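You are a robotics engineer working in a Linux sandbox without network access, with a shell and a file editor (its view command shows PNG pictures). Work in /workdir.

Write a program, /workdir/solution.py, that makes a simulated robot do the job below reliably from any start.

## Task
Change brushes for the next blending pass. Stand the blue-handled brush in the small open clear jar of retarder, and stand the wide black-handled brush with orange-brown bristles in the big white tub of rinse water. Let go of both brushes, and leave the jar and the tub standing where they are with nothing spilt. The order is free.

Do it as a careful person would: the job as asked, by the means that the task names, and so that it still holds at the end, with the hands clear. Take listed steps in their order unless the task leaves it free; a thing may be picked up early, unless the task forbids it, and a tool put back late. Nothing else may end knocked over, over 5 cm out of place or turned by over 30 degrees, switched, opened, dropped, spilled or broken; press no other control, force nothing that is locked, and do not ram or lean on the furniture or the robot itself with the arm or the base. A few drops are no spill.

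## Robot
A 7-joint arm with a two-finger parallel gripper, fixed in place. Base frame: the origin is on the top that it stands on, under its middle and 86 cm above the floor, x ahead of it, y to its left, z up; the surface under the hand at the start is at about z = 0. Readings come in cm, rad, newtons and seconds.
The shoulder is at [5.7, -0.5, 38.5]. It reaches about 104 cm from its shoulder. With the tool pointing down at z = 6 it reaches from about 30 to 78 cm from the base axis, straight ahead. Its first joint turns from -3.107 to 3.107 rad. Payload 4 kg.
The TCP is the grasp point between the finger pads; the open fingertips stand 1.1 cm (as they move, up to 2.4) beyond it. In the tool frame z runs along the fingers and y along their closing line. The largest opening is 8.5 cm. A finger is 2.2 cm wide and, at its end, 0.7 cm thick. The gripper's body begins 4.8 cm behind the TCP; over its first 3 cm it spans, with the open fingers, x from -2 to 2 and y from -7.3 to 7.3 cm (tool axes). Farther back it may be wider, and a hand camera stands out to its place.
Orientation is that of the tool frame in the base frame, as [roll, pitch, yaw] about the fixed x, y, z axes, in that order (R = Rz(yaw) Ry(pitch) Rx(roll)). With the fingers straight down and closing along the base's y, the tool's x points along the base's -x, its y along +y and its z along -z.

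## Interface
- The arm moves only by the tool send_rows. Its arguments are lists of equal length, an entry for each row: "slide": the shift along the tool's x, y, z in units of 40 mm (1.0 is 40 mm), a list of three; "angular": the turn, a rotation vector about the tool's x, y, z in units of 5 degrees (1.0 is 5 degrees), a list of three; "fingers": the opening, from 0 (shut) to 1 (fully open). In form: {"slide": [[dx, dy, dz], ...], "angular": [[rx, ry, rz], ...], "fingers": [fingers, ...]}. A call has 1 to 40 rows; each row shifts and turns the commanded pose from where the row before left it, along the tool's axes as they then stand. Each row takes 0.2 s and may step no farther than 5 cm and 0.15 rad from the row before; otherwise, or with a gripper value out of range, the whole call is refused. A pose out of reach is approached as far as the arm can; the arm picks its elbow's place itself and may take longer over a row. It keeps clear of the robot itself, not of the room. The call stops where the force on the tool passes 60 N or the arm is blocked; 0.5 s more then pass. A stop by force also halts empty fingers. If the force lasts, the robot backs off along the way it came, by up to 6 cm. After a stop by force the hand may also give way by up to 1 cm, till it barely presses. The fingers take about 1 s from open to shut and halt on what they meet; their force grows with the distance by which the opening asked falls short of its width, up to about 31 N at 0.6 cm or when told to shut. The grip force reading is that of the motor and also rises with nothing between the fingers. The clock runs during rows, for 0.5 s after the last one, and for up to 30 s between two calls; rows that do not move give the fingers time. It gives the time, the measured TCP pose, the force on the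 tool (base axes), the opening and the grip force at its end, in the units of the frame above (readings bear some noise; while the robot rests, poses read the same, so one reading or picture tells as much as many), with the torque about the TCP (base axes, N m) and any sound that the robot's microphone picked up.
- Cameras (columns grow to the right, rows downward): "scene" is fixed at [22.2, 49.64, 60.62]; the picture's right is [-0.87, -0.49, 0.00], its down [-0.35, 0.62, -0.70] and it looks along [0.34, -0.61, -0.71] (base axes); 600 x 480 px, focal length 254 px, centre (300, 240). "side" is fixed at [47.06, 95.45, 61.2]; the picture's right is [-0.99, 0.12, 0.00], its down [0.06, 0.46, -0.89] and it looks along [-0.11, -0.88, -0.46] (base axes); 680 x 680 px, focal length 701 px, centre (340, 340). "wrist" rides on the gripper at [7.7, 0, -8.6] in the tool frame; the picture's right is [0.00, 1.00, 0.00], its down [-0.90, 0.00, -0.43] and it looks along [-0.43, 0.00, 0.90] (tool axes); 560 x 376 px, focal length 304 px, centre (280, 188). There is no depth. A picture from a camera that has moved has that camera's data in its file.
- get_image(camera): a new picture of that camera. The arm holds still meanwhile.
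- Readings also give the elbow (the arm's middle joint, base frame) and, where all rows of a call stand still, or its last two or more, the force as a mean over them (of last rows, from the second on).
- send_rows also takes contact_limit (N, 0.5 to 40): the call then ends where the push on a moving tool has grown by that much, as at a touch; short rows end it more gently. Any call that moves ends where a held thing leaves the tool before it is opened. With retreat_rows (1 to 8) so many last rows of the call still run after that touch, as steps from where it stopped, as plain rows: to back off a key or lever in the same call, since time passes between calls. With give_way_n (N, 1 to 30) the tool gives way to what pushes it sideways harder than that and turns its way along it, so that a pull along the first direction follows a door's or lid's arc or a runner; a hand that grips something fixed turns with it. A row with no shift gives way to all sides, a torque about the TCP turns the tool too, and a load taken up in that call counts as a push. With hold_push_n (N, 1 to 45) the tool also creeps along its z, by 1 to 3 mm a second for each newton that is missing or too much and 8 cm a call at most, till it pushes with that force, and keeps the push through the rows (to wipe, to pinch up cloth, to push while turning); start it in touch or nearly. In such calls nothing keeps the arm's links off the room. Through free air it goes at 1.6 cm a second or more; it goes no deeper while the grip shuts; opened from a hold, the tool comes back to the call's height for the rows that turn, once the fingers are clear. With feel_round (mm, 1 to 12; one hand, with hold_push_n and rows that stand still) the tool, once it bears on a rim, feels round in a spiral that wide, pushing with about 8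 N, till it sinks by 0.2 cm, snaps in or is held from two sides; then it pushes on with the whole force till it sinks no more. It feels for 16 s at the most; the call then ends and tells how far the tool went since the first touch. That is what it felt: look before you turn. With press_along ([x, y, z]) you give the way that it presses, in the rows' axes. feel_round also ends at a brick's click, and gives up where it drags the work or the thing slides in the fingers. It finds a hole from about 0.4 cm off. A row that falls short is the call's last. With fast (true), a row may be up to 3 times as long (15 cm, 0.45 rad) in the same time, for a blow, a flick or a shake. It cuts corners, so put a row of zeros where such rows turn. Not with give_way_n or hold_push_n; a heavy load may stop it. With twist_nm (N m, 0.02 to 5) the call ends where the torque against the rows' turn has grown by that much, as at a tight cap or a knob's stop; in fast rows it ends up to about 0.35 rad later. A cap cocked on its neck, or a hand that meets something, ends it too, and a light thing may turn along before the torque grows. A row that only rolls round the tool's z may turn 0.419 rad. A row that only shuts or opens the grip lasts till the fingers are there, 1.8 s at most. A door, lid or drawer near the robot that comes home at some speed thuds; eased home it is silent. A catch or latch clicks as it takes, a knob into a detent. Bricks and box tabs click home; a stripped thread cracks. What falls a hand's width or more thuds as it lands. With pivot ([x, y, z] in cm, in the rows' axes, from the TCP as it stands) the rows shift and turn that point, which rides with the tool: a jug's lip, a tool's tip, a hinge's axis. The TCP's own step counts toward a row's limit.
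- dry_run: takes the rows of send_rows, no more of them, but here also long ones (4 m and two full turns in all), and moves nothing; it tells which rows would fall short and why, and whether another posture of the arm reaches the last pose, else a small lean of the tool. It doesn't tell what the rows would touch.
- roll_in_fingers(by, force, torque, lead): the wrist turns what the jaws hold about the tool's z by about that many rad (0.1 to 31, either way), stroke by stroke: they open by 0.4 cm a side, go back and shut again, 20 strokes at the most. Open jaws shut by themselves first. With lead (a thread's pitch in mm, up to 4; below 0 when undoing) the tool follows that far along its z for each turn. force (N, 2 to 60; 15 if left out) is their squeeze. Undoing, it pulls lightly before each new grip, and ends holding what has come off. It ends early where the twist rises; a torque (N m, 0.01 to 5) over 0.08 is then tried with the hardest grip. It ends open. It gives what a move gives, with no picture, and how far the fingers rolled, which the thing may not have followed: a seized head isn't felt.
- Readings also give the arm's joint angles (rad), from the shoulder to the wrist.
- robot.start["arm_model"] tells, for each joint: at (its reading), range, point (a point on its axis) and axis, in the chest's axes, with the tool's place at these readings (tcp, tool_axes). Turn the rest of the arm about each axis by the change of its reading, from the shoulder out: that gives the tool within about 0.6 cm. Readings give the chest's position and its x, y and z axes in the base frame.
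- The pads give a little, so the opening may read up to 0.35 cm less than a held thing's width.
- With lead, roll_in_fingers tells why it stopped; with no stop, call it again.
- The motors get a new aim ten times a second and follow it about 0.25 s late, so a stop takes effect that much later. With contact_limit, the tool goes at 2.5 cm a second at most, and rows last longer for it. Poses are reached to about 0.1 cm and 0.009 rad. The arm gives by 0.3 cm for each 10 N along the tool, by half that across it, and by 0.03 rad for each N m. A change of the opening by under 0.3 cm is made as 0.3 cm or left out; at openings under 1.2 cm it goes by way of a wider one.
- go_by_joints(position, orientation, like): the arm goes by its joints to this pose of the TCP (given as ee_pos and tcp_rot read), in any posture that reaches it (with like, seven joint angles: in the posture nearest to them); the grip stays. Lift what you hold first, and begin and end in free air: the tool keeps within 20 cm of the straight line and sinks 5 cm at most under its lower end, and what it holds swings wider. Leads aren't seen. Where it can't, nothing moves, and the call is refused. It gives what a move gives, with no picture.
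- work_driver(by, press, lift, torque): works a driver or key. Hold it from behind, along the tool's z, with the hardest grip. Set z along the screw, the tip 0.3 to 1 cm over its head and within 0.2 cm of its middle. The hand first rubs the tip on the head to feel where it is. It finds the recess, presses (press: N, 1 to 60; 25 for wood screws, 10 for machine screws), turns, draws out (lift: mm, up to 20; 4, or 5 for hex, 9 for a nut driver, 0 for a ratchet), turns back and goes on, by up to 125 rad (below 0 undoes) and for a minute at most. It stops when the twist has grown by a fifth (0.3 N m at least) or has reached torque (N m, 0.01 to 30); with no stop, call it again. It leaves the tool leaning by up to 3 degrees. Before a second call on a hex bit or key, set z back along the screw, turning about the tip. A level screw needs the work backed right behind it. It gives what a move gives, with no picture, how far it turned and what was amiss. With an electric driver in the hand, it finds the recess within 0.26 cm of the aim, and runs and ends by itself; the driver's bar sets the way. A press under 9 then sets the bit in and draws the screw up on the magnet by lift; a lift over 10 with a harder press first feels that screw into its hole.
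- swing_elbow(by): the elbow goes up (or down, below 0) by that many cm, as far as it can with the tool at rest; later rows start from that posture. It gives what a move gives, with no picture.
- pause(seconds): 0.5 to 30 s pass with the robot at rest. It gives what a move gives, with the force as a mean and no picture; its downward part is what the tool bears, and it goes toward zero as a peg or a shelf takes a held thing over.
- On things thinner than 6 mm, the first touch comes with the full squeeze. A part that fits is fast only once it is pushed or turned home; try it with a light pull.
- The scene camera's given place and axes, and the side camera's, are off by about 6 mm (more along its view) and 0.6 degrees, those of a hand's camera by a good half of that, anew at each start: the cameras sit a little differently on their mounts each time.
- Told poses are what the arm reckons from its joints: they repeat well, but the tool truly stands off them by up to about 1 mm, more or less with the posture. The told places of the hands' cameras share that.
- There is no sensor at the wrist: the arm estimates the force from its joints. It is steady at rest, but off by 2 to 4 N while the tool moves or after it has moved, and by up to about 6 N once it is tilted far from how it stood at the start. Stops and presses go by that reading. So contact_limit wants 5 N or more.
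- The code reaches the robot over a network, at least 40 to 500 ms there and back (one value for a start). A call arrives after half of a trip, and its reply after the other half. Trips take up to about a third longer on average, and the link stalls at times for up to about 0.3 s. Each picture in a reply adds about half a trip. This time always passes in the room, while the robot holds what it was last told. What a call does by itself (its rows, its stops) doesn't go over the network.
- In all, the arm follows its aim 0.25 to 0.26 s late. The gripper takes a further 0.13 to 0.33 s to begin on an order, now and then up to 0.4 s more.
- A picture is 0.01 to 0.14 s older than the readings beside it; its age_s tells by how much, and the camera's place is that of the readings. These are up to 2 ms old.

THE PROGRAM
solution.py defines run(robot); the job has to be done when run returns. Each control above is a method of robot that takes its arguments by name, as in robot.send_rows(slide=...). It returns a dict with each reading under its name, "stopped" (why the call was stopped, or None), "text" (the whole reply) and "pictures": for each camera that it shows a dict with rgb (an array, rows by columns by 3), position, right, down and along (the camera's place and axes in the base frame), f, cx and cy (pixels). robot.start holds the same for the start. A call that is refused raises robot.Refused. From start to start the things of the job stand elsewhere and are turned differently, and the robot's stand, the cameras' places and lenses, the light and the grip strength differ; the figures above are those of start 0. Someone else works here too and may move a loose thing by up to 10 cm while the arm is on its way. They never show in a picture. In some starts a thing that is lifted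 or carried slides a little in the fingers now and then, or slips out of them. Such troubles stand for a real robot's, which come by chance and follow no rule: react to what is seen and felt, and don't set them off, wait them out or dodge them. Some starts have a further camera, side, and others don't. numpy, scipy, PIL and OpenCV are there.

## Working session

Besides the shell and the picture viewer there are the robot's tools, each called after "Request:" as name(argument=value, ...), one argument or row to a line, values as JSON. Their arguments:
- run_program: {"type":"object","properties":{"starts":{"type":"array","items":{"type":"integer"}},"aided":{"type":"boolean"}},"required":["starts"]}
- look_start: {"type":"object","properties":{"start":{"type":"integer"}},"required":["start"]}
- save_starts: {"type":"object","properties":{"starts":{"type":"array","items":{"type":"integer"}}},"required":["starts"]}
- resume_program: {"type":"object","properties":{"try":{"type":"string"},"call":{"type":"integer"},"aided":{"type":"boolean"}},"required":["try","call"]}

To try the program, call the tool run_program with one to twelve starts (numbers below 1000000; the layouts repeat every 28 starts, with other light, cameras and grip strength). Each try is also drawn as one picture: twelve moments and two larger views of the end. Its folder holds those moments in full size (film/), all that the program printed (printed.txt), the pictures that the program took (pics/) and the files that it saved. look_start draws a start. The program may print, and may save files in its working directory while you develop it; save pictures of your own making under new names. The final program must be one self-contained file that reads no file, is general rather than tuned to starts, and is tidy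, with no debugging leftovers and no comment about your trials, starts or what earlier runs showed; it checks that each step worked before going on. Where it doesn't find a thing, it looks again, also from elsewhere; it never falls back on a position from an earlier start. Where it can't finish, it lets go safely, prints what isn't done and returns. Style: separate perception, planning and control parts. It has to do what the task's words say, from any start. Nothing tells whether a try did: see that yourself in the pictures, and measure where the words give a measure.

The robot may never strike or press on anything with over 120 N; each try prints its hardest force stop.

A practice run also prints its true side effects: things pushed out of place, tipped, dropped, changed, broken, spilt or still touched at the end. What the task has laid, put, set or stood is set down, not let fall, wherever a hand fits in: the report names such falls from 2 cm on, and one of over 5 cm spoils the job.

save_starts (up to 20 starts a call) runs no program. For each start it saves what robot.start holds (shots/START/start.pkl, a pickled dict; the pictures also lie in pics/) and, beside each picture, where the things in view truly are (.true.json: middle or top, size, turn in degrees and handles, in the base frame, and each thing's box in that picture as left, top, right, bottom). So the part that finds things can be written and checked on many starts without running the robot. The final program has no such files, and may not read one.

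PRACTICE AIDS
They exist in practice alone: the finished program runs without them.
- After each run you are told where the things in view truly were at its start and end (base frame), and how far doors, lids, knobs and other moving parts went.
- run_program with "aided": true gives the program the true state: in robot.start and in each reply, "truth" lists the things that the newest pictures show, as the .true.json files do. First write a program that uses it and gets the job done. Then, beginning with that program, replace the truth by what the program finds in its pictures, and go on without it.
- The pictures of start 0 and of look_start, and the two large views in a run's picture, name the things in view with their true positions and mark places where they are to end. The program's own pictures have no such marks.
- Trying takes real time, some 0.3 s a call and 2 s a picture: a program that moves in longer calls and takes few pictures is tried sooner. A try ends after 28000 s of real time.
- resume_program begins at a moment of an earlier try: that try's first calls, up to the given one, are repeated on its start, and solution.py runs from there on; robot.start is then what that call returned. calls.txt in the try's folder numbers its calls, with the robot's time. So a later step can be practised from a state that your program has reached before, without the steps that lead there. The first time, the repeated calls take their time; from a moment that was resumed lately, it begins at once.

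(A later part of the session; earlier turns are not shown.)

Request:
run_program(
  starts=[212,213,214,215,216,217,218,219,220,221,222,223],
)

```text
start 212: the program ran to its end; ended at 205 s after 99 calls; force stops 0; side effects: none; picture: runs/018_start212/film.png
truly, at the start (base frame, cm): blue flat brush middle [47.9, 37.8, 0.6], turned 65.0 degrees; drying retarder jar middle [69.1, 55.0, 4.1], turned -50.0 degrees; wide flat brush middle [21.3, 15.5, 0.6], turned 36.0 degrees; rinse water tub middle [72.6, -15.5, 5.9], turned -136.0 degrees; wide flat brush bristles middle [30.4, 22.3, 0.6], turned to 0.6 degrees (shut 0.0, open 55.0); blue flat brush bristles middle [52.3, 47.3, 0.4], turned to 0.4 degrees (shut 0.0, open 55.0)
truly, at the end (base frame, cm): blue flat brush middle [71.7, 57.3, 10.9], turned -138.0 degrees; drying retarder jar middle [69.1, 55.0, 4.1], turned -50.0 degrees; wide flat brush middle [76.1, -17.8, 11.6], turned 146.0 degrees; rinse water tub middle [72.6, -15.5, 5.9], turned -136.0 degrees; blue flat brush bristles middle [67.9, 53.7, 1.8], turned to 0.8 degrees (shut 0.0, open 55.0); clear plastic wrapper middle [69.4, 20.3, 1.1], its own corners [[76.5, 28.5, 0.0], [59.1, 23.7, 0.3], [62.4, 12.0, 0.0], [79.5, 16.6, 0.0]], 87% lying open
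truly, parts that move: wide flat brush bristles turns from 0 (shut) to 55 (open) degrees: 0.6 at the start, -20.8 to 0.6 on the way, -0.1 at the end; blue flat brush bristles turns from 0 (shut) to 55 (open) degrees: 0.4 at the start, -16.9 to 0.8 on the way, 0.8 at the end; mist bottle button slides from 0 (shut) to 6 (open) mm: -0 at the start, -0 to -0 on the way, -0 at the end; glasses left arm turns from 0 (shut) to 77 (open) degrees: -0 at the start, -0 to -0 on the way, -0 at the end; glasses right arm turns from 0 (shut) to 87 (open) degrees: 0 at the start, 0 to 0 on the way, 0 at the end
Setback: the wide brush is not where it was seen.
The wide brush stands in the rinse tub.
The blue brush stands in the retarder jar.

start 213: the program ran to its end; ended at 232 s after 121 calls; force stops 0; side effects: none; picture: runs/018_start213/film.png
truly, at the start (base frame, cm): blue flat brush middle [39.6, 36.1, 0.6], turned 113.0 degrees; drying retarder jar middle [74.9, 60.3, 4.1], turned -70.0 degrees; wide flat brush middle [25.2, 21.2, 0.6], turned -81.0 degrees; rinse water tub middle [73.3, -13.7, 5.9], turned 135.0 degrees; blue flat brush bristles middle [35.4, 45.7, 0.4], turned to 0.4 degrees (shut 0.0, open 55.0)
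truly, at the end (base frame, cm): blue flat brush middle [77.4, 62.6, 10.9], turned -137.0 degrees; drying retarder jar middle [74.9, 60.3, 4.1], turned -70.0 degrees; wide flat brush middle [76.5, -16.5, 11.6], turned 140.0 degrees; rinse water tub middle [73.2, -13.7, 5.9], turned 135.0 degrees; blue flat brush bristles middle [73.6, 59.0, 1.8], turned to 0.6 degrees (shut 0.0, open 55.0)
truly, parts that move: blue flat brush bristles turns from 0 (shut) to 55 (open) degrees: 0.4 at the start, -4.2 to 0.6 on the way, 0.6 at the end; mist bottle button slides from 0 (shut) to 6 (open) mm: -0 at the start, -0 to -0 on the way, -0 at the end; glasses left arm turns from 0 (shut) to 77 (open) degrees: -0 at the start, -0 to -0 on the way, -0 at the end; glasses right arm turns from 0 (shut) to 87 (open) degrees: 0 at the start, 0 to 0 on the way, 0 at the end; wide flat brush bristles turns from 0 (shut) to 55 (open) degrees: 0.6 at the start, -22.8 to 0.6 on the way, -0 at the end
The wide brush stands in the rinse tub.
The blue brush slipped out.
Setback: the blue brush is not where it was seen.
The blue brush stands in the retarder jar.

start 214: the program ran to its end; ended at 176 s after 90 calls; force stops 0; side effects: none; picture: runs/018_start214/film.png
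truly, at the start (base frame, cm): blue flat brush middle [27.2, 34.5, 0.6], turned -38.0 degrees; drying retarder jar middle [40.9, 47.6, 4.1], turned -166.0 degrees; wide flat brush middle [36.9, 12.9, 0.6], turned 38.0 degrees; rinse water tub middle [67.2, -12.9, 5.9], turned -61.0 degrees; mist bottle button middle [68.7, 3.1, 9.7], slid to -0.0 (shut 0.0, open 0.6); mist bottle pump head middle [68.7, 3.1, 4.7], turned 115.0 degrees; wide flat brush bristles middle [45.9, 20.0, 0.6], turned to 0.6 degrees (shut 0.0, open 55.0); cobalt blue paint tube middle [42.5, 5.8, 1.1], turned -117.0 degrees; cobalt blue tube cap middle [39.2, 0.3, 2.0], turned -117.0 degrees; mist bottle middle [68.7, 3.1, 3.7], turned 115.0 degrees; clear plastic wrapper middle [65.9, 23.8, 1.1], its own corners [[72.9, 32.0, 0.0], [55.6, 27.2, 0.3], [58.9, 15.5, 0.0], [76.0, 20.1, 0.0]], 87% lying open; black canvas label middle [67.2, 14.1, 0.1], its own corners [[74.5, 19.5, 0.8], [58.1, 14.8, 0.0], [59.9, 8.7, 0.0], [76.2, 13.3, 0.9]], 100% lying open; blue flat brush bristles middle [35.5, 28.0, 0.4], turned to 0.4 degrees (shut 0.0, open 55.0)
truly, at the end (base frame, cm): blue flat brush middle [40.2, 50.9, 10.9], turned -78.0 degrees; drying retarder jar middle [40.9, 47.6, 4.1], turned -166.0 degrees; wide flat brush middle [69.3, -16.7, 11.6], turned 119.0 degrees; rinse water tub middle [67.3, -12.9, 5.9], turned -61.0 degrees; blue flat brush bristles middle [41.4, 45.8, 1.8], turned to 0.7 degrees (shut 0.0, open 55.0)
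truly, parts that move: mist bottle button slides from 0 (shut) to 6 (open) mm: -0 at the start, -0 to -0 on the way, -0 at the end; wide flat brush bristles turns from 0 (shut) to 55 (open) degrees: 0.6 at the start, -18.8 to 0.6 on the way, 0.1 at the end; blue flat brush bristles turns from 0 (shut) to 55 (open) degrees: 0.4 at the start, -0.9 to 0.7 on the way, 0.7 at the end; glasses left arm turns from 0 (shut) to 77 (open) degrees: -0 at the start, -0 to -0 on the way, -0 at the end; glasses right arm turns from 0 (shut) to 87 (open) degrees: 0 at the start, 0 to 0 on the way, 0 at the end
The wide brush stands in the rinse tub.
The blue brush stands in the retarder jar.

start 215: the program ran to its end; ended at 221 s after 122 calls; force stops 0; side effects: none; picture: runs/018_start215/film.png
truly, at the start (base frame, cm): blue flat brush middle [54.3, -0.8, 0.6], turned -58.0 degrees; drying retarder jar middle [87.0, -14.0, 4.1], turned -56.0 degrees; wide flat brush middle [37.5, -7.4, 0.6], turned -116.0 degrees; rinse water tub middle [32.2, -68.5, 5.9], turned 179.0 degrees; wide flat brush bristles middle [32.5, -17.7, 0.6], turned to 0.6 degrees (shut 0.0, open 55.0)
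truly, at the end (base frame, cm): blue flat brush middle [90.4, -13.9, 10.9], turned -180.0 degrees; drying retarder jar middle [87.0, -14.0, 4.1], turned -56.0 degrees; wide flat brush middle [31.4, -72.6, 11.6], turned 79.0 degrees; rinse water tub middle [32.2, -68.5, 5.9], turned 179.0 degrees; blue flat brush bristles middle [85.1, -14.0, 1.8], turned to 0.7 degrees (shut 0.0, open 55.0)
truly, parts that move: wide flat brush bristles turns from 0 (shut) to 55 (open) degrees: 0.6 at the start, -12 to 0.6 on the way, -0 at the end; blue flat brush bristles turns from 0 (shut) to 55 (open) degrees: 0.4 at the start, -38 to 0.7 on the way, 0.7 at the end; mist bottle button slides from 0 (shut) to 6 (open) mm: -0 at the start, -0 to -0 on the way, -0 at the end; glasses left arm turns from 0 (shut) to 77 (open) degrees: -0 at the start, -0 to -0 on the way, -0 at the end; glasses right arm turns from 0 (shut) to 87 (open) degrees: 0 at the start, 0 to 0 on the way, 0 at the end
The wide brush slipped out.
The wide brush slipped out.
The wide brush stands in the rinse tub.
The blue brush slipped out.
The blue brush stands in the retarder jar.

start 216: the program ran to its end; ended at 187 s after 106 calls; force stops 0; side effects: none; picture: runs/018_start216/film.png
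truly, at the start (base frame, cm): blue flat brush middle [42.3, 37.3, 0.6], turned 13.0 degrees; drying retarder jar middle [48.9, 52.2, 4.1], turned -9.0 degrees; wide flat brush middle [24.6, 16.7, 0.6], turned 49.0 degrees; rinse water tub middle [73.0, -19.4, 5.9], turned -99.0 degrees; cobalt blue tube cap middle [42.7, -3.3, 2.0], turned -117.0 degrees; cobalt blue paint tube middle [46.0, 2.3, 1.1], turned -117.0 degrees; mist bottle button middle [72.3, -0.4, 9.7], slid to -0.0 (shut 0.0, open 0.6)
truly, at the end (base frame, cm): blue flat brush middle [48.3, 55.5, 10.9], turned -80.0 degrees; drying retarder jar middle [48.9, 52.2, 4.1], turned -9.0 degrees; wide flat brush middle [75.8, -22.5, 11.6], turned 133.0 degrees; rinse water tub middle [73.0, -19.4, 5.9], turned -100.0 degrees; blue flat brush bristles middle [49.2, 50.4, 1.8], turned to 0.7 degrees (shut 0.0, open 55.0)
truly, parts that move: mist bottle button slides from 0 (shut) to 6 (open) mm: -0 at the start, -0 to -0 on the way, -0 at the end; glasses left arm turns from 0 (shut) to 77 (open) degrees: -0 at the start, -0 to -0 on the way, -0 at the end; glasses right arm turns from 0 (shut) to 87 (open) degrees: 0 at the start, 0 to 0 on the way, 0 at the end; blue flat brush bristles turns from 0 (shut) to 55 (open) degrees: 0.4 at the start, -18.3 to 0.7 on the way, 0.7 at the end; wide flat brush bristles turns from 0 (shut) to 55 (open) degrees: 0.6 at the start, -22.8 to 0.6 on the way, -0.1 at the end
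The wide brush stands in the rinse tub.
The blue brush slipped out.
The blue brush stands in the retarder jar.

start 217: the program ran to its end; ended at 164 s after 89 calls; force stops 0; side effects: none; picture: runs/018_start217/film.png
truly, at the start (base frame, cm): blue flat brush middle [48.3, 43.9, 0.6], turned 127.0 degrees; drying retarder jar middle [53.8, 58.8, 4.1], turned 29.0 degrees; wide flat brush middle [27.8, 11.6, 0.6], turned 65.0 degrees; rinse water tub middle [75.2, -19.4, 5.9], turned -163.0 degrees; cobalt blue tube cap middle [42.7, -3.3, 2.0], turned -117.0 degrees; cobalt blue paint tube middle [46.0, 2.3, 1.1], turned -117.0 degrees; mist bottle button middle [72.3, -0.4, 9.7], slid to -0.0 (shut 0.0, open 0.6); mist bottle pump head middle [72.3, -0.4, 4.7], turned 115.0 degrees
truly, at the end (base frame, cm): blue flat brush middle [57.0, 59.9, 10.9], turned -161.0 degrees; drying retarder jar middle [53.8, 58.8, 4.1], turned 29.0 degrees; wide flat brush middle [76.6, -23.2, 11.6], turned 110.0 degrees; rinse water tub middle [75.2, -19.2, 5.9], turned -164.0 degrees; blue flat brush bristles middle [52.1, 58.2, 1.9], turned to 0.8 degrees (shut 0.0, open 55.0)
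truly, parts that move: mist bottle button slides from 0 (shut) to 6 (open) mm: -0 at the start, -0 to -0 on the way, -0 at the end; glasses left arm turns from 0 (shut) to 77 (open) degrees: -0 at the start, -0 to -0 on the way, -0 at the end; glasses right arm turns from 0 (shut) to 87 (open) degrees: 0 at the start, 0 to 0 on the way, 0 at the end; blue flat brush bristles turns from 0 (shut) to 55 (open) degrees: 0.4 at the start, -18.1 to 0.8 on the way, 0.8 at the end; wide flat brush bristles turns from 0 (shut) to 55 (open) degrees: 0.6 at the start, -24.5 to 0.6 on the way, -0 at the end
The wide brush stands in the rinse tub.
The blue brush stands in the retarder jar.

start 218: the program ran to its end; ended at 275 s after 135 calls; force stops 0; side effects: none; picture: runs/018_start218/film.png
truly, at the start (base frame, cm): blue flat brush middle [27.3, 28.5, 0.6], turned 74.0 degrees; drying retarder jar middle [58.0, 54.2, 4.1], turned -37.0 degrees; wide flat brush middle [40.8, 40.3, 0.6], turned -49.0 degrees; rinse water tub middle [68.3, -12.7, 5.9], turned -145.0 degrees; mist bottle button middle [68.7, 3.1, 9.7], slid to -0.0 (shut 0.0, open 0.6); mist bottle pump head middle [68.7, 3.1, 4.7], turned 115.0 degrees; cobalt blue tube cap middle [39.2, 0.3, 2.0], turned -117.0 degrees; cobalt blue paint tube middle [42.5, 5.8, 1.1], turned -117.0 degrees; striped study canvas middle [38.2, -14.8, 0.9], turned -129.0 degrees; mist bottle middle [68.7, 3.1, 3.7], turned 115.0 degrees; primary yellow paint tube middle [30.3, -4.8, 1.1], turned -123.0 degrees; primary yellow tube cap middle [26.4, -9.9, 2.0], turned -123.0 degrees
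truly, at the end (base frame, cm): blue flat brush middle [60.8, 56.2, 10.9], turned -143.0 degrees; drying retarder jar middle [58.1, 54.3, 4.1], turned -37.0 degrees; wide flat brush middle [71.1, -9.6, 11.6], turned -132.0 degrees; rinse water tub middle [68.3, -12.7, 5.9], turned -145.0 degrees; blue flat brush bristles middle [56.6, 53.1, 1.8], turned to 0.7 degrees (shut 0.0, open 55.0); clear plastic wrapper middle [65.9, 23.8, 1.1], its own corners [[72.9, 32.0, 0.0], [55.6, 27.2, 0.3], [58.9, 15.5, 0.0], [76.0, 20.1, 0.0]], 87% lying open
truly, parts that move: mist bottle button slides from 0 (shut) to 6 (open) mm: -0 at the start, -0 to -0 on the way, -0 at the end; wide flat brush bristles turns from 0 (shut) to 55 (open) degrees: 0.6 at the start, -21.2 to 0.6 on the way, 0.1 at the end; glasses left arm turns from 0 (shut) to 77 (open) degrees: -0 at the start, -0 to -0 on the way, -0 at the end; glasses right arm turns from 0 (shut) to 87 (open) degrees: 0 at the start, 0 to 0 on the way, 0 at the end; blue flat brush bristles turns from 0 (shut) to 55 (open) degrees: 0.4 at the start, -12.4 to 0.7 on the way, 0.7 at the end
The wide brush stands in the rinse tub.
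The blue brush slipped out.
The blue brush slipped out.
The blue brush slipped out.
The blue brush stands in the retarder jar.

start 219: the program ran to its end; ended at 151 s after 89 calls; force stops 0; side effects: none; picture: runs/018_start219/film.png
truly, at the start (base frame, cm): blue flat brush middle [47.9, 49.2, 0.6], turned 58.0 degrees; drying retarder jar middle [64.1, 64.4, 4.1], turned -147.0 degrees; wide flat brush middle [33.5, 13.8, 0.6], turned 160.0 degrees; rinse water tub middle [76.3, -17.6, 5.9], turned -133.0 degrees; mist bottle button middle [72.3, -0.4, 9.7], slid to -0.0 (shut 0.0, open 0.6); mist bottle pump head middle [72.3, -0.4, 4.7], turned 115.0 degrees; cobalt blue paint tube middle [46.0, 2.3, 1.1], turned -117.0 degrees; clear plastic wrapper middle [69.4, 20.3, 1.1], its own corners [[76.5, 28.5, 0.0], [59.1, 23.7, 0.3], [62.4, 12.0, 0.0], [79.5, 16.6, 0.0]], 87% lying open; cobalt blue tube cap middle [42.7, -3.3, 2.0], turned -117.0 degrees; black canvas label middle [70.8, 10.5, 0.1], its own corners [[78.0, 15.9, 0.8], [61.7, 11.3, 0.0], [63.4, 5.1, 0.0], [79.8, 9.8, 0.9]], 100% lying open; mist bottle middle [72.3, -0.4, 3.7], turned 115.0 degrees
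truly, at the end (base frame, cm): blue flat brush middle [65.9, 67.3, 10.9], turned -123.0 degrees; drying retarder jar middle [64.1, 64.4, 4.1], turned -146.0 degrees; wide flat brush middle [79.3, -20.7, 11.6], turned 131.0 degrees; rinse water tub middle [76.3, -17.6, 5.9], turned -133.0 degrees; blue flat brush bristles middle [63.1, 62.9, 1.8], turned to 0.8 degrees (shut 0.0, open 55.0)
truly, parts that move: mist bottle button slides from 0 (shut) to 6 (open) mm: -0 at the start, -0 to -0 on the way, -0 at the end; glasses left arm turns from 0 (shut) to 77 (open) degrees: -0 at the start, -0 to -0 on the way, -0 at the end; glasses right arm turns from 0 (shut) to 87 (open) degrees: 0 at the start, 0 to 0 on the way, 0 at the end; blue flat brush bristles turns from 0 (shut) to 55 (open) degrees: 0.4 at the start, -37.7 to 0.8 on the way, 0.8 at the end; wide flat brush bristles turns from 0 (shut) to 55 (open) degrees: 0.6 at the start, -12.1 to 0.6 on the way, 0 at the end
The wide brush slipped out.
The wide brush stands in the rinse tub.
The blue brush stands in the retarder jar.

start 220: the program ran to its end; ended at 119 s after 69 calls; force stops 0; side effects: none; picture: runs/018_start220/film.png
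truly, at the start (base frame, cm): blue flat brush middle [47.9, 35.4, 0.6], turned -77.0 degrees; drying retarder jar middle [61.3, 44.6, 4.1], turned 82.0 degrees; wide flat brush middle [36.1, 17.6, 0.6], turned 88.0 degrees; rinse water tub middle [71.3, -15.3, 5.9], turned -129.0 degrees; wide flat brush bristles middle [36.5, 29.0, 0.6], turned to 0.6 degrees (shut 0.0, open 55.0)
truly, at the end (base frame, cm): blue flat brush middle [62.1, 48.0, 10.9], turned -104.0 degrees; drying retarder jar middle [61.3, 44.6, 4.1], turned 82.0 degrees; wide flat brush middle [75.2, -16.9, 11.6], turned 157.0 degrees; rinse water tub middle [71.3, -15.3, 5.9], turned -129.0 degrees; blue flat brush bristles middle [60.8, 42.8, 1.8], turned to 0.8 degrees (shut 0.0, open 55.0)
truly, parts that move: wide flat brush bristles turns from 0 (shut) to 55 (open) degrees: 0.6 at the start, -20.9 to 0.6 on the way, 0.1 at the end; mist bottle button slides from 0 (shut) to 6 (open) mm: -0 at the start, -0 to -0 on the way, -0 at the end; glasses left arm turns from 0 (shut) to 77 (open) degrees: -0 at the start, -0 to -0 on the way, -0 at the end; glasses right arm turns from 0 (shut) to 87 (open) degrees: 0 at the start, 0 to 0 on the way, 0 at the end; blue flat brush bristles turns from 0 (shut) to 55 (open) degrees: 0.4 at the start, -21.3 to 0.8 on the way, 0.8 at the end
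The wide brush stands in the rinse tub.
The blue brush stands in the retarder jar.

start 221: the program ran to its end; ended at 238 s after 143 calls; force stops 0; side effects: none; picture: runs/018_start221/film.png
truly, at the start (base frame, cm): blue flat brush middle [58.2, 56.1, 0.6], turned -107.0 degrees; drying retarder jar middle [50.0, 42.8, 4.1], turned 30.0 degrees; wide flat brush middle [34.7, 15.7, 0.6], turned -137.0 degrees; rinse water tub middle [73.5, -24.6, 5.9], turned -142.0 degrees
truly, at the end (base frame, cm): blue flat brush middle [50.0, 46.2, 10.9], turned -89.0 degrees; drying retarder jar middle [50.0, 42.8, 4.1], turned 30.0 degrees; wide flat brush middle [76.0, -28.1, 11.7], turned 123.0 degrees; rinse water tub middle [73.5, -24.6, 5.9], turned -142.0 degrees; blue flat brush bristles middle [50.1, 40.9, 1.8], turned to 0.7 degrees (shut 0.0, open 55.0)
truly, parts that move: mist bottle button slides from 0 (shut) to 6 (open) mm: -0 at the start, -0 to -0 on the way, -0 at the end; glasses left arm turns from 0 (shut) to 77 (open) degrees: -0 at the start, -0 to -0 on the way, -0 at the end; glasses right arm turns from 0 (shut) to 87 (open) degrees: 0 at the start, 0 to 0 on the way, 0 at the end; blue flat brush bristles turns from 0 (shut) to 55 (open) degrees: 0.4 at the start, -11.5 to 0.7 on the way, 0.7 at the end; wide flat brush bristles turns from 0 (shut) to 55 (open) degrees: 0.6 at the start, -32 to 0.6 on the way, -0 at the end
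Setback: the wide brush is not where it was seen.
The wide brush slipped out.
The wide brush stands in the rinse tub.
The blue brush slipped out.
The blue brush stands in the retarder jar.

start 222: the program ran to its end; ended at 203 s after 111 calls; force stops 0; side effects: none; picture: runs/018_start222/film.png
truly, at the start (base frame, cm): blue flat brush middle [54.3, 46.4, 0.6], turned 147.0 degrees; drying retarder jar middle [43.1, 38.8, 4.1], turned -175.0 degrees; wide flat brush middle [39.0, 17.9, 0.6], turned 18.0 degrees; rinse water tub middle [75.9, -16.6, 5.9], turned -78.0 degrees; mist bottle button middle [72.3, -0.4, 9.7], slid to -0.0 (shut 0.0, open 0.6); mist bottle pump head middle [72.3, -0.4, 4.7], turned 115.0 degrees; cobalt blue paint tube middle [46.0, 2.3, 1.1], turned -117.0 degrees; cobalt blue tube cap middle [42.7, -3.3, 2.0], turned -117.0 degrees; mist bottle middle [72.3, -0.4, 3.7], turned 115.0 degrees; wide flat brush bristles middle [49.8, 21.6, 0.6], turned to 0.6 degrees (shut 0.0, open 55.0); black canvas label middle [70.8, 10.5, 0.1], its own corners [[78.0, 15.9, 0.8], [61.7, 11.3, 0.0], [63.4, 5.1, 0.0], [79.8, 9.8, 0.9]], 100% lying open; clear plastic wrapper middle [69.4, 20.3, 1.1], its own corners [[76.5, 28.5, 0.0], [59.1, 23.7, 0.3], [62.4, 12.0, 0.0], [79.5, 16.6, 0.0]], 87% lying open; primary yellow paint tube middle [33.8, -8.3, 1.1], turned -123.0 degrees; striped study canvas middle [41.7, -18.4, 0.9], turned -129.0 degrees
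truly, at the end (base frame, cm): blue flat brush middle [40.9, 41.3, 10.9], turned -47.0 degrees; drying retarder jar middle [43.1, 38.8, 4.1], turned -175.0 degrees; wide flat brush middle [79.1, -19.5, 11.6], turned 137.0 degrees; rinse water tub middle [75.9, -16.6, 5.9], turned -78.0 degrees; blue flat brush bristles middle [44.4, 37.5, 1.8], turned to 0.7 degrees (shut 0.0, open 55.0)
truly, parts that move: mist bottle button slides from 0 (shut) to 6 (open) mm: -0 at the start, -0 to -0 on the way, -0 at the end; wide flat brush bristles turns from 0 (shut) to 55 (open) degrees: 0.6 at the start, -19.3 to 0.6 on the way, -0.1 at the end; glasses left arm turns from 0 (shut) to 77 (open) degrees: -0 at the start, -0 to -0 on the way, -0 at the end; glasses right arm turns from 0 (shut) to 87 (open) degrees: 0 at the start, 0 to 0 on the way, 0 at the end; blue flat brush bristles turns from 0 (shut) to 55 (open) degrees: 0.4 at the start, -4.2 to 0.7 on the way, 0.7 at the end
The wide brush stands in the rinse tub.
The blue brush stands in the retarder jar.

start 223: the program ran to its end; ended at 260 s after 138 calls; force stops 0; side effects: none; picture: runs/018_start223/film.png
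truly, at the start (base frame, cm): blue flat brush middle [17.1, -20.0, 0.6], turned -91.0 degrees; drying retarder jar middle [8.1, 32.6, 4.1], turned 148.0 degrees; wide flat brush middle [-1.2, -39.3, 0.6], turned 36.0 degrees; rinse water tub middle [65.8, -26.2, 5.9], turned 3.0 degrees; mist bottle button middle [51.4, -19.2, 9.7], slid to -0.0 (shut 0.0, open 0.6); mist bottle pump head middle [51.4, -19.2, 4.7], turned 160.0 degrees; mist bottle middle [51.4, -19.2, 3.7], turned 160.0 degrees; black canvas label middle [42.6, -12.5, 0.1], its own corners [[43.9, -3.6, 0.8], [35.6, -18.4, 0.0], [41.2, -21.6, 0.0], [49.5, -6.7, 0.9]], 100% lying open; clear plastic wrapper middle [34.8, -6.6, 1.1], its own corners [[34.0, 4.2, 0.0], [25.1, -11.5, 0.3], [35.7, -17.4, 0.0], [44.5, -2.1, 0.0]], 87% lying open; cobalt blue paint tube middle [31.0, -35.9, 1.1], turned -72.0 degrees
truly, at the end (base frame, cm): blue flat brush middle [4.7, 32.3, 10.9], turned 6.0 degrees; drying retarder jar middle [8.1, 32.6, 4.1], turned 148.0 degrees; wide flat brush middle [67.5, -30.2, 11.7], turned 110.0 degrees; rinse water tub middle [65.8, -26.2, 5.9], turned 3.0 degrees; blue flat brush bristles middle [9.9, 32.9, 1.8], turned to 0.7 degrees (shut 0.0, open 55.0)
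truly, parts that move: mist bottle button slides from 0 (shut) to 6 (open) mm: -0 at the start, -0 to -0 on the way, -0 at the end; glasses left arm turns from 0 (shut) to 77 (open) degrees: -0 at the start, -0 to -0 on the way, -0 at the end; glasses right arm turns from 0 (shut) to 87 (open) degrees: 0 at the start, 0 to 0 on the way, 0 at the end; wide flat brush bristles turns from 0 (shut) to 55 (open) degrees: 0.6 at the start, -20.7 to 0.6 on the way, 0.1 at the end; blue flat brush bristles turns from 0 (shut) to 55 (open) degrees: 0.4 at the start, -21 to 0.7 on the way, 0.7 at the end
Setback: the wide brush is not where it was seen.
The wide brush stands in the rinse tub.
The blue brush stands in the retarder jar.
```

Request:
run_program(
  starts=[224,225,226,227,228,229,230,231],
)

```text
start 224: the program ran to its end; ended at 213 s after 109 calls; force stops 0; side effects: none; picture: runs/019_start224/film.png
truly, at the start (base frame, cm): blue flat brush middle [26.6, 23.8, 0.6], turned 85.0 degrees; drying retarder jar middle [57.6, 38.1, 4.1], turned -54.0 degrees; wide flat brush middle [43.5, 13.4, 0.6], turned 47.0 degrees; rinse water tub middle [73.7, -16.5, 5.9], turned -73.0 degrees; striped study canvas middle [41.7, -18.4, 0.9], turned -129.0 degrees; cobalt blue tube cap middle [42.7, -3.3, 2.0], turned -117.0 degrees; primary yellow tube cap middle [29.9, -13.4, 2.0], turned -123.0 degrees; primary yellow paint tube middle [33.8, -8.3, 1.1], turned -123.0 degrees; cobalt blue paint tube middle [46.0, 2.3, 1.1], turned -117.0 degrees; mist bottle button middle [72.3, -0.4, 9.7], slid to -0.0 (shut 0.0, open 0.6); paint rag middle [22.7, -25.4, 1.4], its own corners [[20.2, -9.7, 0.3], [7.4, -23.8, -2.6], [27.0, -39.5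, 0.5], [37.1, -29.3, 0.5]], 66% lying open; mist bottle pump head middle [72.3, -0.4, 4.7], turned 115.0 degrees; primary red paint tube middle [26.8, -5.5, 1.1], turned -135.0 degrees; primary red tube cap middle [22.0, -9.7, 2.0], turned -135.0 degrees
truly, at the end (base frame, cm): blue flat brush middle [61.0, 38.1, 10.9], turned -179.0 degrees; drying retarder jar middle [57.6, 38.1, 4.1], turned -54.0 degrees; wide flat brush middle [76.6, -19.6, 11.6], turned 136.0 degrees; rinse water tub middle [73.7, -16.5, 5.9], turned -73.0 degrees; blue flat brush bristles middle [55.7, 38.0, 1.8], turned to 0.7 degrees (shut 0.0, open 55.0); clear plastic wrapper middle [69.4, 20.3, 1.1], its own corners [[76.5, 28.5, 0.0], [59.1, 23.7, 0.3], [62.4, 12.0, 0.0], [79.5, 16.6, 0.0]], 87% lying open; mist bottle button middle [72.3, -0.4, 9.7], slid to -0.0 (shut 0.0, open 0.6)
truly, parts that move: mist bottle button slides from 0 (shut) to 6 (open) mm: -0 at the start, -0 to -0 on the way, -0 at the end; wide flat brush bristles turns from 0 (shut) to 55 (open) degrees: 0.6 at the start, -18.1 to 0.6 on the way, 0 at the end; glasses left arm turns from 0 (shut) to 77 (open) degrees: -0 at the start, -0 to -0 on the way, -0 at the end; glasses right arm turns from 0 (shut) to 87 (open) degrees: 0 at the start, 0 to 0 on the way, 0 at the end; blue flat brush bristles turns from 0 (shut) to 55 (open) degrees: 0.4 at the start, -15 to 0.7 on the way, 0.7 at the end
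The wide brush stands in the rinse tub.
The blue brush stands in the retarder jar.

start 225: the program ran to its end; ended at 390 s after 209 calls; force stops 0; side effects: none; picture: runs/019_start225/film.png
truly, at the start (base frame, cm): blue flat brush middle [54.7, 41.0, 0.6], turned 178.0 degrees; drying retarder jar middle [61.9, 63.1, 4.1], turned -52.0 degrees; wide flat brush middle [42.1, 11.6, 0.6], turned 44.0 degrees; rinse water tub middle [79.1, -17.9, 5.9], turned 58.0 degrees; blue flat brush bristles middle [44.2, 41.4, 0.4], turned to 0.4 degrees (shut 0.0, open 55.0); wide flat brush bristles middle [50.2, 19.6, 0.6], turned to 0.6 degrees (shut 0.0, open 55.0)
truly, at the end (base frame, cm): blue flat brush middle [64.9, 64.6, 10.9], turned -154.0 degrees; drying retarder jar middle [61.9, 63.1, 4.1], turned -52.0 degrees; wide flat brush middle [82.2, -20.8, 11.6], turned 136.0 degrees; rinse water tub middle [79.1, -17.9, 5.9], turned 58.0 degrees; blue flat brush bristles middle [60.2, 62.3, 1.8], turned to 0.7 degrees (shut 0.0, open 55.0)
truly, parts that move: blue flat brush bristles turns from 0 (shut) to 55 (open) degrees: 0.4 at the start, -2.8 to 0.7 on the way, 0.7 at the end; wide flat brush bristles turns from 0 (shut) to 55 (open) degrees: 0.6 at the start, -5.5 to 0.6 on the way, -0 at the end; mist bottle button slides from 0 (shut) to 6 (open) mm: -0 at the start, -0 to -0 on the way, -0 at the end; glasses left arm turns from 0 (shut) to 77 (open) degrees: -0 at the start, -0 to -0 on the way, -0 at the end; glasses right arm turns from 0 (shut) to 87 (open) degrees: 0 at the start, 0 to 0 on the way, 0 at the end
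The wide brush slipped out.
The wide brush slipped out.
The wide brush slipped out.
Setback: the brush has shifted in the fingers.
The wide brush stands in the rinse tub.
The blue brush slipped out.
The blue brush slipped out.
The blue brush slipped out.
The blue brush stands in the retarder jar.

start 226: the program ran to its end; ended at 218 s after 110 calls; force stops 0; side effects: none; picture: runs/019_start226/film.png
truly, at the start (base frame, cm): blue flat brush middle [59.3, 35.9, 0.6], turned -133.0 degrees; drying retarder jar middle [61.6, 58.1, 4.1], turned 166.0 degrees; wide flat brush middle [27.2, 13.5, 0.6], turned 5.0 degrees; rinse water tub middle [62.7, -23.8, 5.9], turned 25.0 degrees; wide flat brush bristles middle [38.5, 14.6, 0.6], turned to 0.6 degrees (shut 0.0, open 55.0); blue flat brush bristles middle [52.1, 28.3, 0.4], turned to 0.4 degrees (shut 0.0, open 55.0); cobalt blue paint tube middle [39.0, -4.8, 1.1], turned -117.0 degrees; clear plastic wrapper middle [62.4, 13.2, 1.1], its own corners [[69.4, 21.4, 0.0], [52.1, 16.6, 0.3], [55.3, 4.9, 0.0], [72.4, 9.5, 0.0]], 87% lying open; cobalt blue tube cap middle [35.6, -10.3, 2.0], turned -117.0 degrees; mist bottle button middle [65.2, -7.5, 9.7], slid to -0.0 (shut 0.0, open 0.6); black canvas label middle [63.7, 3.5, 0.1], its own corners [[71.0, 8.9, 0.8], [54.6, 4.2, 0.0], [56.3, -1.9, 0.0], [72.7, 2.7, 0.9]], 100% lying open; mist bottle pump head middle [65.2, -7.5, 4.7], turned 115.0 degrees
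truly, at the end (base frame, cm): blue flat brush middle [62.8, 61.2, 10.9], turned -111.0 degrees; drying retarder jar middle [61.6, 58.1, 4.1], turned 166.0 degrees; wide flat brush middle [64.7, -27.6, 11.6], turned 121.0 degrees; rinse water tub middle [62.7, -23.8, 5.9], turned 24.0 degrees; blue flat brush bristles middle [60.9, 56.3, 1.8], turned to 0.8 degrees (shut 0.0, open 55.0)
truly, parts that move: wide flat brush bristles turns from 0 (shut) to 55 (open) degrees: 0.6 at the start, -21.6 to 0.6 on the way, 0 at the end; blue flat brush bristles turns from 0 (shut) to 55 (open) degrees: 0.4 at the start, -2 to 0.8 on the way, 0.8 at the end; mist bottle button slides from 0 (shut) to 6 (open) mm: -0 at the start, -0 to -0 on the way, -0 at the end; glasses left arm turns from 0 (shut) to 77 (open) degrees: -0 at the start, -0 to -0 on the way, -0 at the end; glasses right arm turns from 0 (shut) to 87 (open) degrees: 0 at the start, 0 to 0 on the way, 0 at the end
The wide brush stands in the rinse tub.
The blue brush stands in the retarder jar.

start 227: the program ran to its end; ended at 321 s after 198 calls; force stops 0; side effects: none; picture: runs/019_start227/film.png
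truly, at the start (base frame, cm): blue flat brush middle [30.1, 33.2, 0.6], turned 33.0 degrees; drying retarder jar middle [50.3, 52.8, 4.1], turned 58.0 degrees; wide flat brush middle [21.3, 18.3, 0.6], turned -33.0 degrees; rinse water tub middle [72.4, -13.1, 5.9], turned -78.0 degrees; blue flat brush bristles middle [38.8, 39.0, 0.4], turned to 0.4 degrees (shut 0.0, open 55.0); wide flat brush bristles middle [30.8, 12.2, 0.6], turned to 0.6 degrees (shut 0.0, open 55.0)
truly, at the end (base frame, cm): blue flat brush middle [50.3, 56.3, 10.9], turned -89.0 degrees; drying retarder jar middle [50.3, 52.8, 4.1], turned 58.0 degrees; wide flat brush middle [75.8, -10.5, 11.6], turned -140.0 degrees; rinse water tub middle [72.4, -13.1, 5.9], turned -78.0 degrees; blue flat brush bristles middle [50.4, 51.0, 1.8], turned to 0.8 degrees (shut 0.0, open 55.0)
truly, parts that move: blue flat brush bristles turns from 0 (shut) to 55 (open) degrees: 0.4 at the start, -18.6 to 0.8 on the way, 0.8 at the end; wide flat brush bristles turns from 0 (shut) to 55 (open) degrees: 0.6 at the start, -20.2 to 0.6 on the way, -0 at the end; mist bottle button slides from 0 (shut) to 6 (open) mm: -0 at the start, -0 to -0 on the way, -0 at the end; glasses left arm turns from 0 (shut) to 77 (open) degrees: -0 at the start, -0 to -0 on the way, -0 at the end; glasses right arm turns from 0 (shut) to 87 (open) degrees: 0 at the start, 0 to 0 on the way, 0 at the end
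The wide brush slipped out.
The wide brush slipped out.
The wide brush slipped out.
The wide brush stands in the rinse tub.
The blue brush slipped out.
The blue brush slipped out.
The blue brush slipped out.
The blue brush stands in the retarder jar.

start 228: the program ran to its end; ended at 196 s after 106 calls; force stops 0; side effects: none; picture: runs/019_start228/film.png
truly, at the start (base frame, cm): blue flat brush middle [32.5, 13.8, 0.6], turned 41.0 degrees; drying retarder jar middle [63.0, 59.6, 4.1], turned -72.0 degrees; wide flat brush middle [33.4, 2.3, 0.6], turned 38.0 degrees; rinse water tub middle [67.7, -27.0, 5.9], turned -141.0 degrees; blue flat brush bristles middle [40.3, 20.8, 0.4], turned to 0.4 degrees (shut 0.0, open 55.0); wide flat brush bristles middle [42.3, 9.4, 0.6], turned to 0.6 degrees (shut 0.0, open 55.0)
truly, at the end (base frame, cm): blue flat brush middle [65.1, 62.3, 10.9], turned -126.0 degrees; drying retarder jar middle [63.0, 59.6, 4.1], turned -72.0 degrees; wide flat brush middle [71.3, -29.2, 11.6], turned 148.0 degrees; rinse water tub middle [67.7, -27.0, 5.9], turned -141.0 degrees; blue flat brush bristles middle [62.0, 58.0, 1.8], turned to 0.7 degrees (shut 0.0, open 55.0)
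truly, parts that move: blue flat brush bristles turns from 0 (shut) to 55 (open) degrees: 0.4 at the start, -14.6 to 0.7 on the way, 0.7 at the end; wide flat brush bristles turns from 0 (shut) to 55 (open) degrees: 0.6 at the start, -20.3 to 0.6 on the way, 0.1 at the end; mist bottle button slides from 0 (shut) to 6 (open) mm: -0 at the start, -0 to -0 on the way, -0 at the end; glasses left arm turns from 0 (shut) to 77 (open) degrees: -0 at the start, -0 to -0 on the way, -0 at the end; glasses right arm turns from 0 (shut) to 87 (open) degrees: 0 at the start, 0 to 0 on the way, 0 at the end
The wide brush stands in the rinse tub.
Setback: the fingers did not shut on the handle.
The blue brush stands in the retarder jar.

start 229: the program ran to its end; ended at 243 s after 134 calls; force stops 0; side effects: none; picture: runs/019_start229/film.png
truly, at the start (base frame, cm): blue flat brush middle [52.1, 38.7, 0.6], turned 135.0 degrees; drying retarder jar middle [76.5, 61.7, 4.1], turned 122.0 degrees; wide flat brush middle [25.2, 21.1, 0.6], turned -71.0 degrees; rinse water tub middle [66.8, -19.2, 5.9], turned -110.0 degrees; mist bottle button middle [68.7, -4.0, 9.7], slid to -0.0 (shut 0.0, open 0.6); clear plastic wrapper middle [65.9, 16.7, 1.1], its own corners [[72.9, 24.9, 0.0], [55.6, 20.1, 0.3], [58.9, 8.4, 0.0], [76.0, 13.0, 0.0]], 87% lying open; mist bottle pump head middle [68.7, -4.0, 4.7], turned 115.0 degrees
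truly, at the end (base frame, cm): blue flat brush middle [79.4, 63.5, 10.9], turned -145.0 degrees; drying retarder jar middle [76.5, 61.7, 4.1], turned 122.0 degrees; wide flat brush middle [68.8, -22.9, 11.6], turned 120.0 degrees; rinse water tub middle [66.8, -19.2, 5.9], turned -111.0 degrees; blue flat brush bristles middle [75.1, 60.5, 1.8], turned to 0.8 degrees (shut 0.0, open 55.0)
truly, parts that move: mist bottle button slides from 0 (shut) to 6 (open) mm: -0 at the start, -0 to -0 on the way, -0 at the end; glasses left arm turns from 0 (shut) to 77 (open) degrees: -0 at the start, -0 to -0 on the way, -0 at the end; glasses right arm turns from 0 (shut) to 87 (open) degrees: 0 at the start, 0 to 0 on the way, 0 at the end; blue flat brush bristles turns from 0 (shut) to 55 (open) degrees: 0.4 at the start, -4.9 to 0.8 on the way, 0.8 at the end; wide flat brush bristles turns from 0 (shut) to 55 (open) degrees: 0.6 at the start, -20.6 to 0.6 on the way, 0 at the end
Setback: the wide brush is not where it was seen.
The wide brush stands in the rinse tub.
The blue brush slipped out.
The blue brush slipped out.
The blue brush stands in the retarder jar.

start 230: the program ran to its end; ended at 177 s after 92 calls; force stops 0; side effects: none; picture: runs/019_start230/film.png
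truly, at the start (base frame, cm): blue flat brush middle [32.8, 45.4, 0.6], turned -142.0 degrees; drying retarder jar middle [52.4, 58.3, 4.1], turned -157.0 degrees; wide flat brush middle [32.5, 15.9, 0.6], turned -101.0 degrees; rinse water tub middle [63.7, -17.7, 5.9], turned 62.0 degrees; mist bottle button middle [65.2, -0.4, 9.7], slid to -0.0 (shut 0.0, open 0.6); mist bottle pump head middle [65.2, -0.4, 4.7], turned 115.0 degrees; mist bottle middle [65.2, -0.4, 3.7], turned 115.0 degrees; black canvas label middle [63.7, 10.5, 0.1], its own corners [[71.0, 15.9, 0.8], [54.6, 11.3, 0.0], [56.3, 5.1, 0.0], [72.7, 9.8, 0.9]], 100% lying open; clear plastic wrapper middle [62.4, 20.3, 1.1], its own corners [[69.4, 28.5, 0.0], [52.1, 23.6, 0.3], [55.3, 12.0, 0.0], [72.4, 16.6, 0.0]], 87% lying open; cobalt blue paint tube middle [39.0, 2.3, 1.1], turned -117.0 degrees; cobalt blue tube cap middle [35.6, -3.3, 2.0], turned -117.0 degrees; wide flat brush bristles middle [30.4, 4.7, 0.6], turned to 0.6 degrees (shut 0.0, open 55.0)
truly, at the end (base frame, cm): blue flat brush middle [52.4, 61.8, 10.9], turned -88.0 degrees; drying retarder jar middle [52.4, 58.3, 4.1], turned -157.0 degrees; wide flat brush middle [66.3, -21.2, 11.6], turned 125.0 degrees; rinse water tub middle [63.7, -17.7, 5.9], turned 62.0 degrees; blue flat brush bristles middle [52.6, 56.5, 1.8], turned to 0.8 degrees (shut 0.0, open 55.0)
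truly, parts that move: mist bottle button slides from 0 (shut) to 6 (open) mm: -0 at the start, -0 to -0 on the way, -0 at the end; wide flat brush bristles turns from 0 (shut) to 55 (open) degrees: 0.6 at the start, -17.6 to 0.6 on the way, 0.2 at the end; glasses left arm turns from 0 (shut) to 77 (open) degrees: -0 at the start, -0 to -0 on the way, -0 at the end; glasses right arm turns from 0 (shut) to 87 (open) degrees: 0 at the start, 0 to 0 on the way, 0 at the end; blue flat brush bristles turns from 0 (shut) to 55 (open) degrees: 0.4 at the start, -3.1 to 0.8 on the way, 0.8 at the end
The wide brush stands in the rinse tub.
The blue brush stands in the retarder jar.

start 231: the program ran to its end; ended at 173 s after 99 calls; force stops 0; side effects: none; picture: runs/019_start231/film.png
truly, at the start (base frame, cm): blue flat brush middle [53.0, 39.9, 0.6], turned -70.0 degrees; drying retarder jar middle [78.1, 59.6, 4.1], turned -125.0 degrees; wide flat brush middle [23.5, 10.6, 0.6], turned 58.0 degrees; rinse water tub middle [72.0, -18.4, 5.9], turned 150.0 degrees; wide flat brush bristles middle [29.5, 20.3, 0.6], turned to 0.6 degrees (shut 0.0, open 55.0)
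truly, at the end (base frame, cm): blue flat brush middle [80.0, 62.4, 10.9], turned -122.0 degrees; drying retarder jar middle [78.1, 59.6, 4.1], turned -125.0 degrees; wide flat brush middle [76.0, -19.6, 11.6], turned 163.0 degrees; rinse water tub middle [72.0, -18.4, 5.9], turned 150.0 degrees; blue flat brush bristles middle [77.2, 57.9, 1.8], turned to 0.9 degrees (shut 0.0, open 55.0)
truly, parts that move: wide flat brush bristles turns from 0 (shut) to 55 (open) degrees: 0.6 at the start, -17.4 to 0.6 on the way, -0.1 at the end; mist bottle button slides from 0 (shut) to 6 (open) mm: -0 at the start, -0 to -0 on the way, -0 at the end; glasses left arm turns from 0 (shut) to 77 (open) degrees: -0 at the start, -0 to -0 on the way, -0 at the end; glasses right arm turns from 0 (shut) to 87 (open) degrees: 0 at the start, 0 to 0 on the way, 0 at the end; blue flat brush bristles turns from 0 (shut) to 55 (open) degrees: 0.4 at the start, -6.6 to 0.9 on the way, 0.9 at the end
Setback: the wide brush is not where it was seen.
The wide brush stands in the rinse tub.
The blue brush stands in the retarder jar.
```

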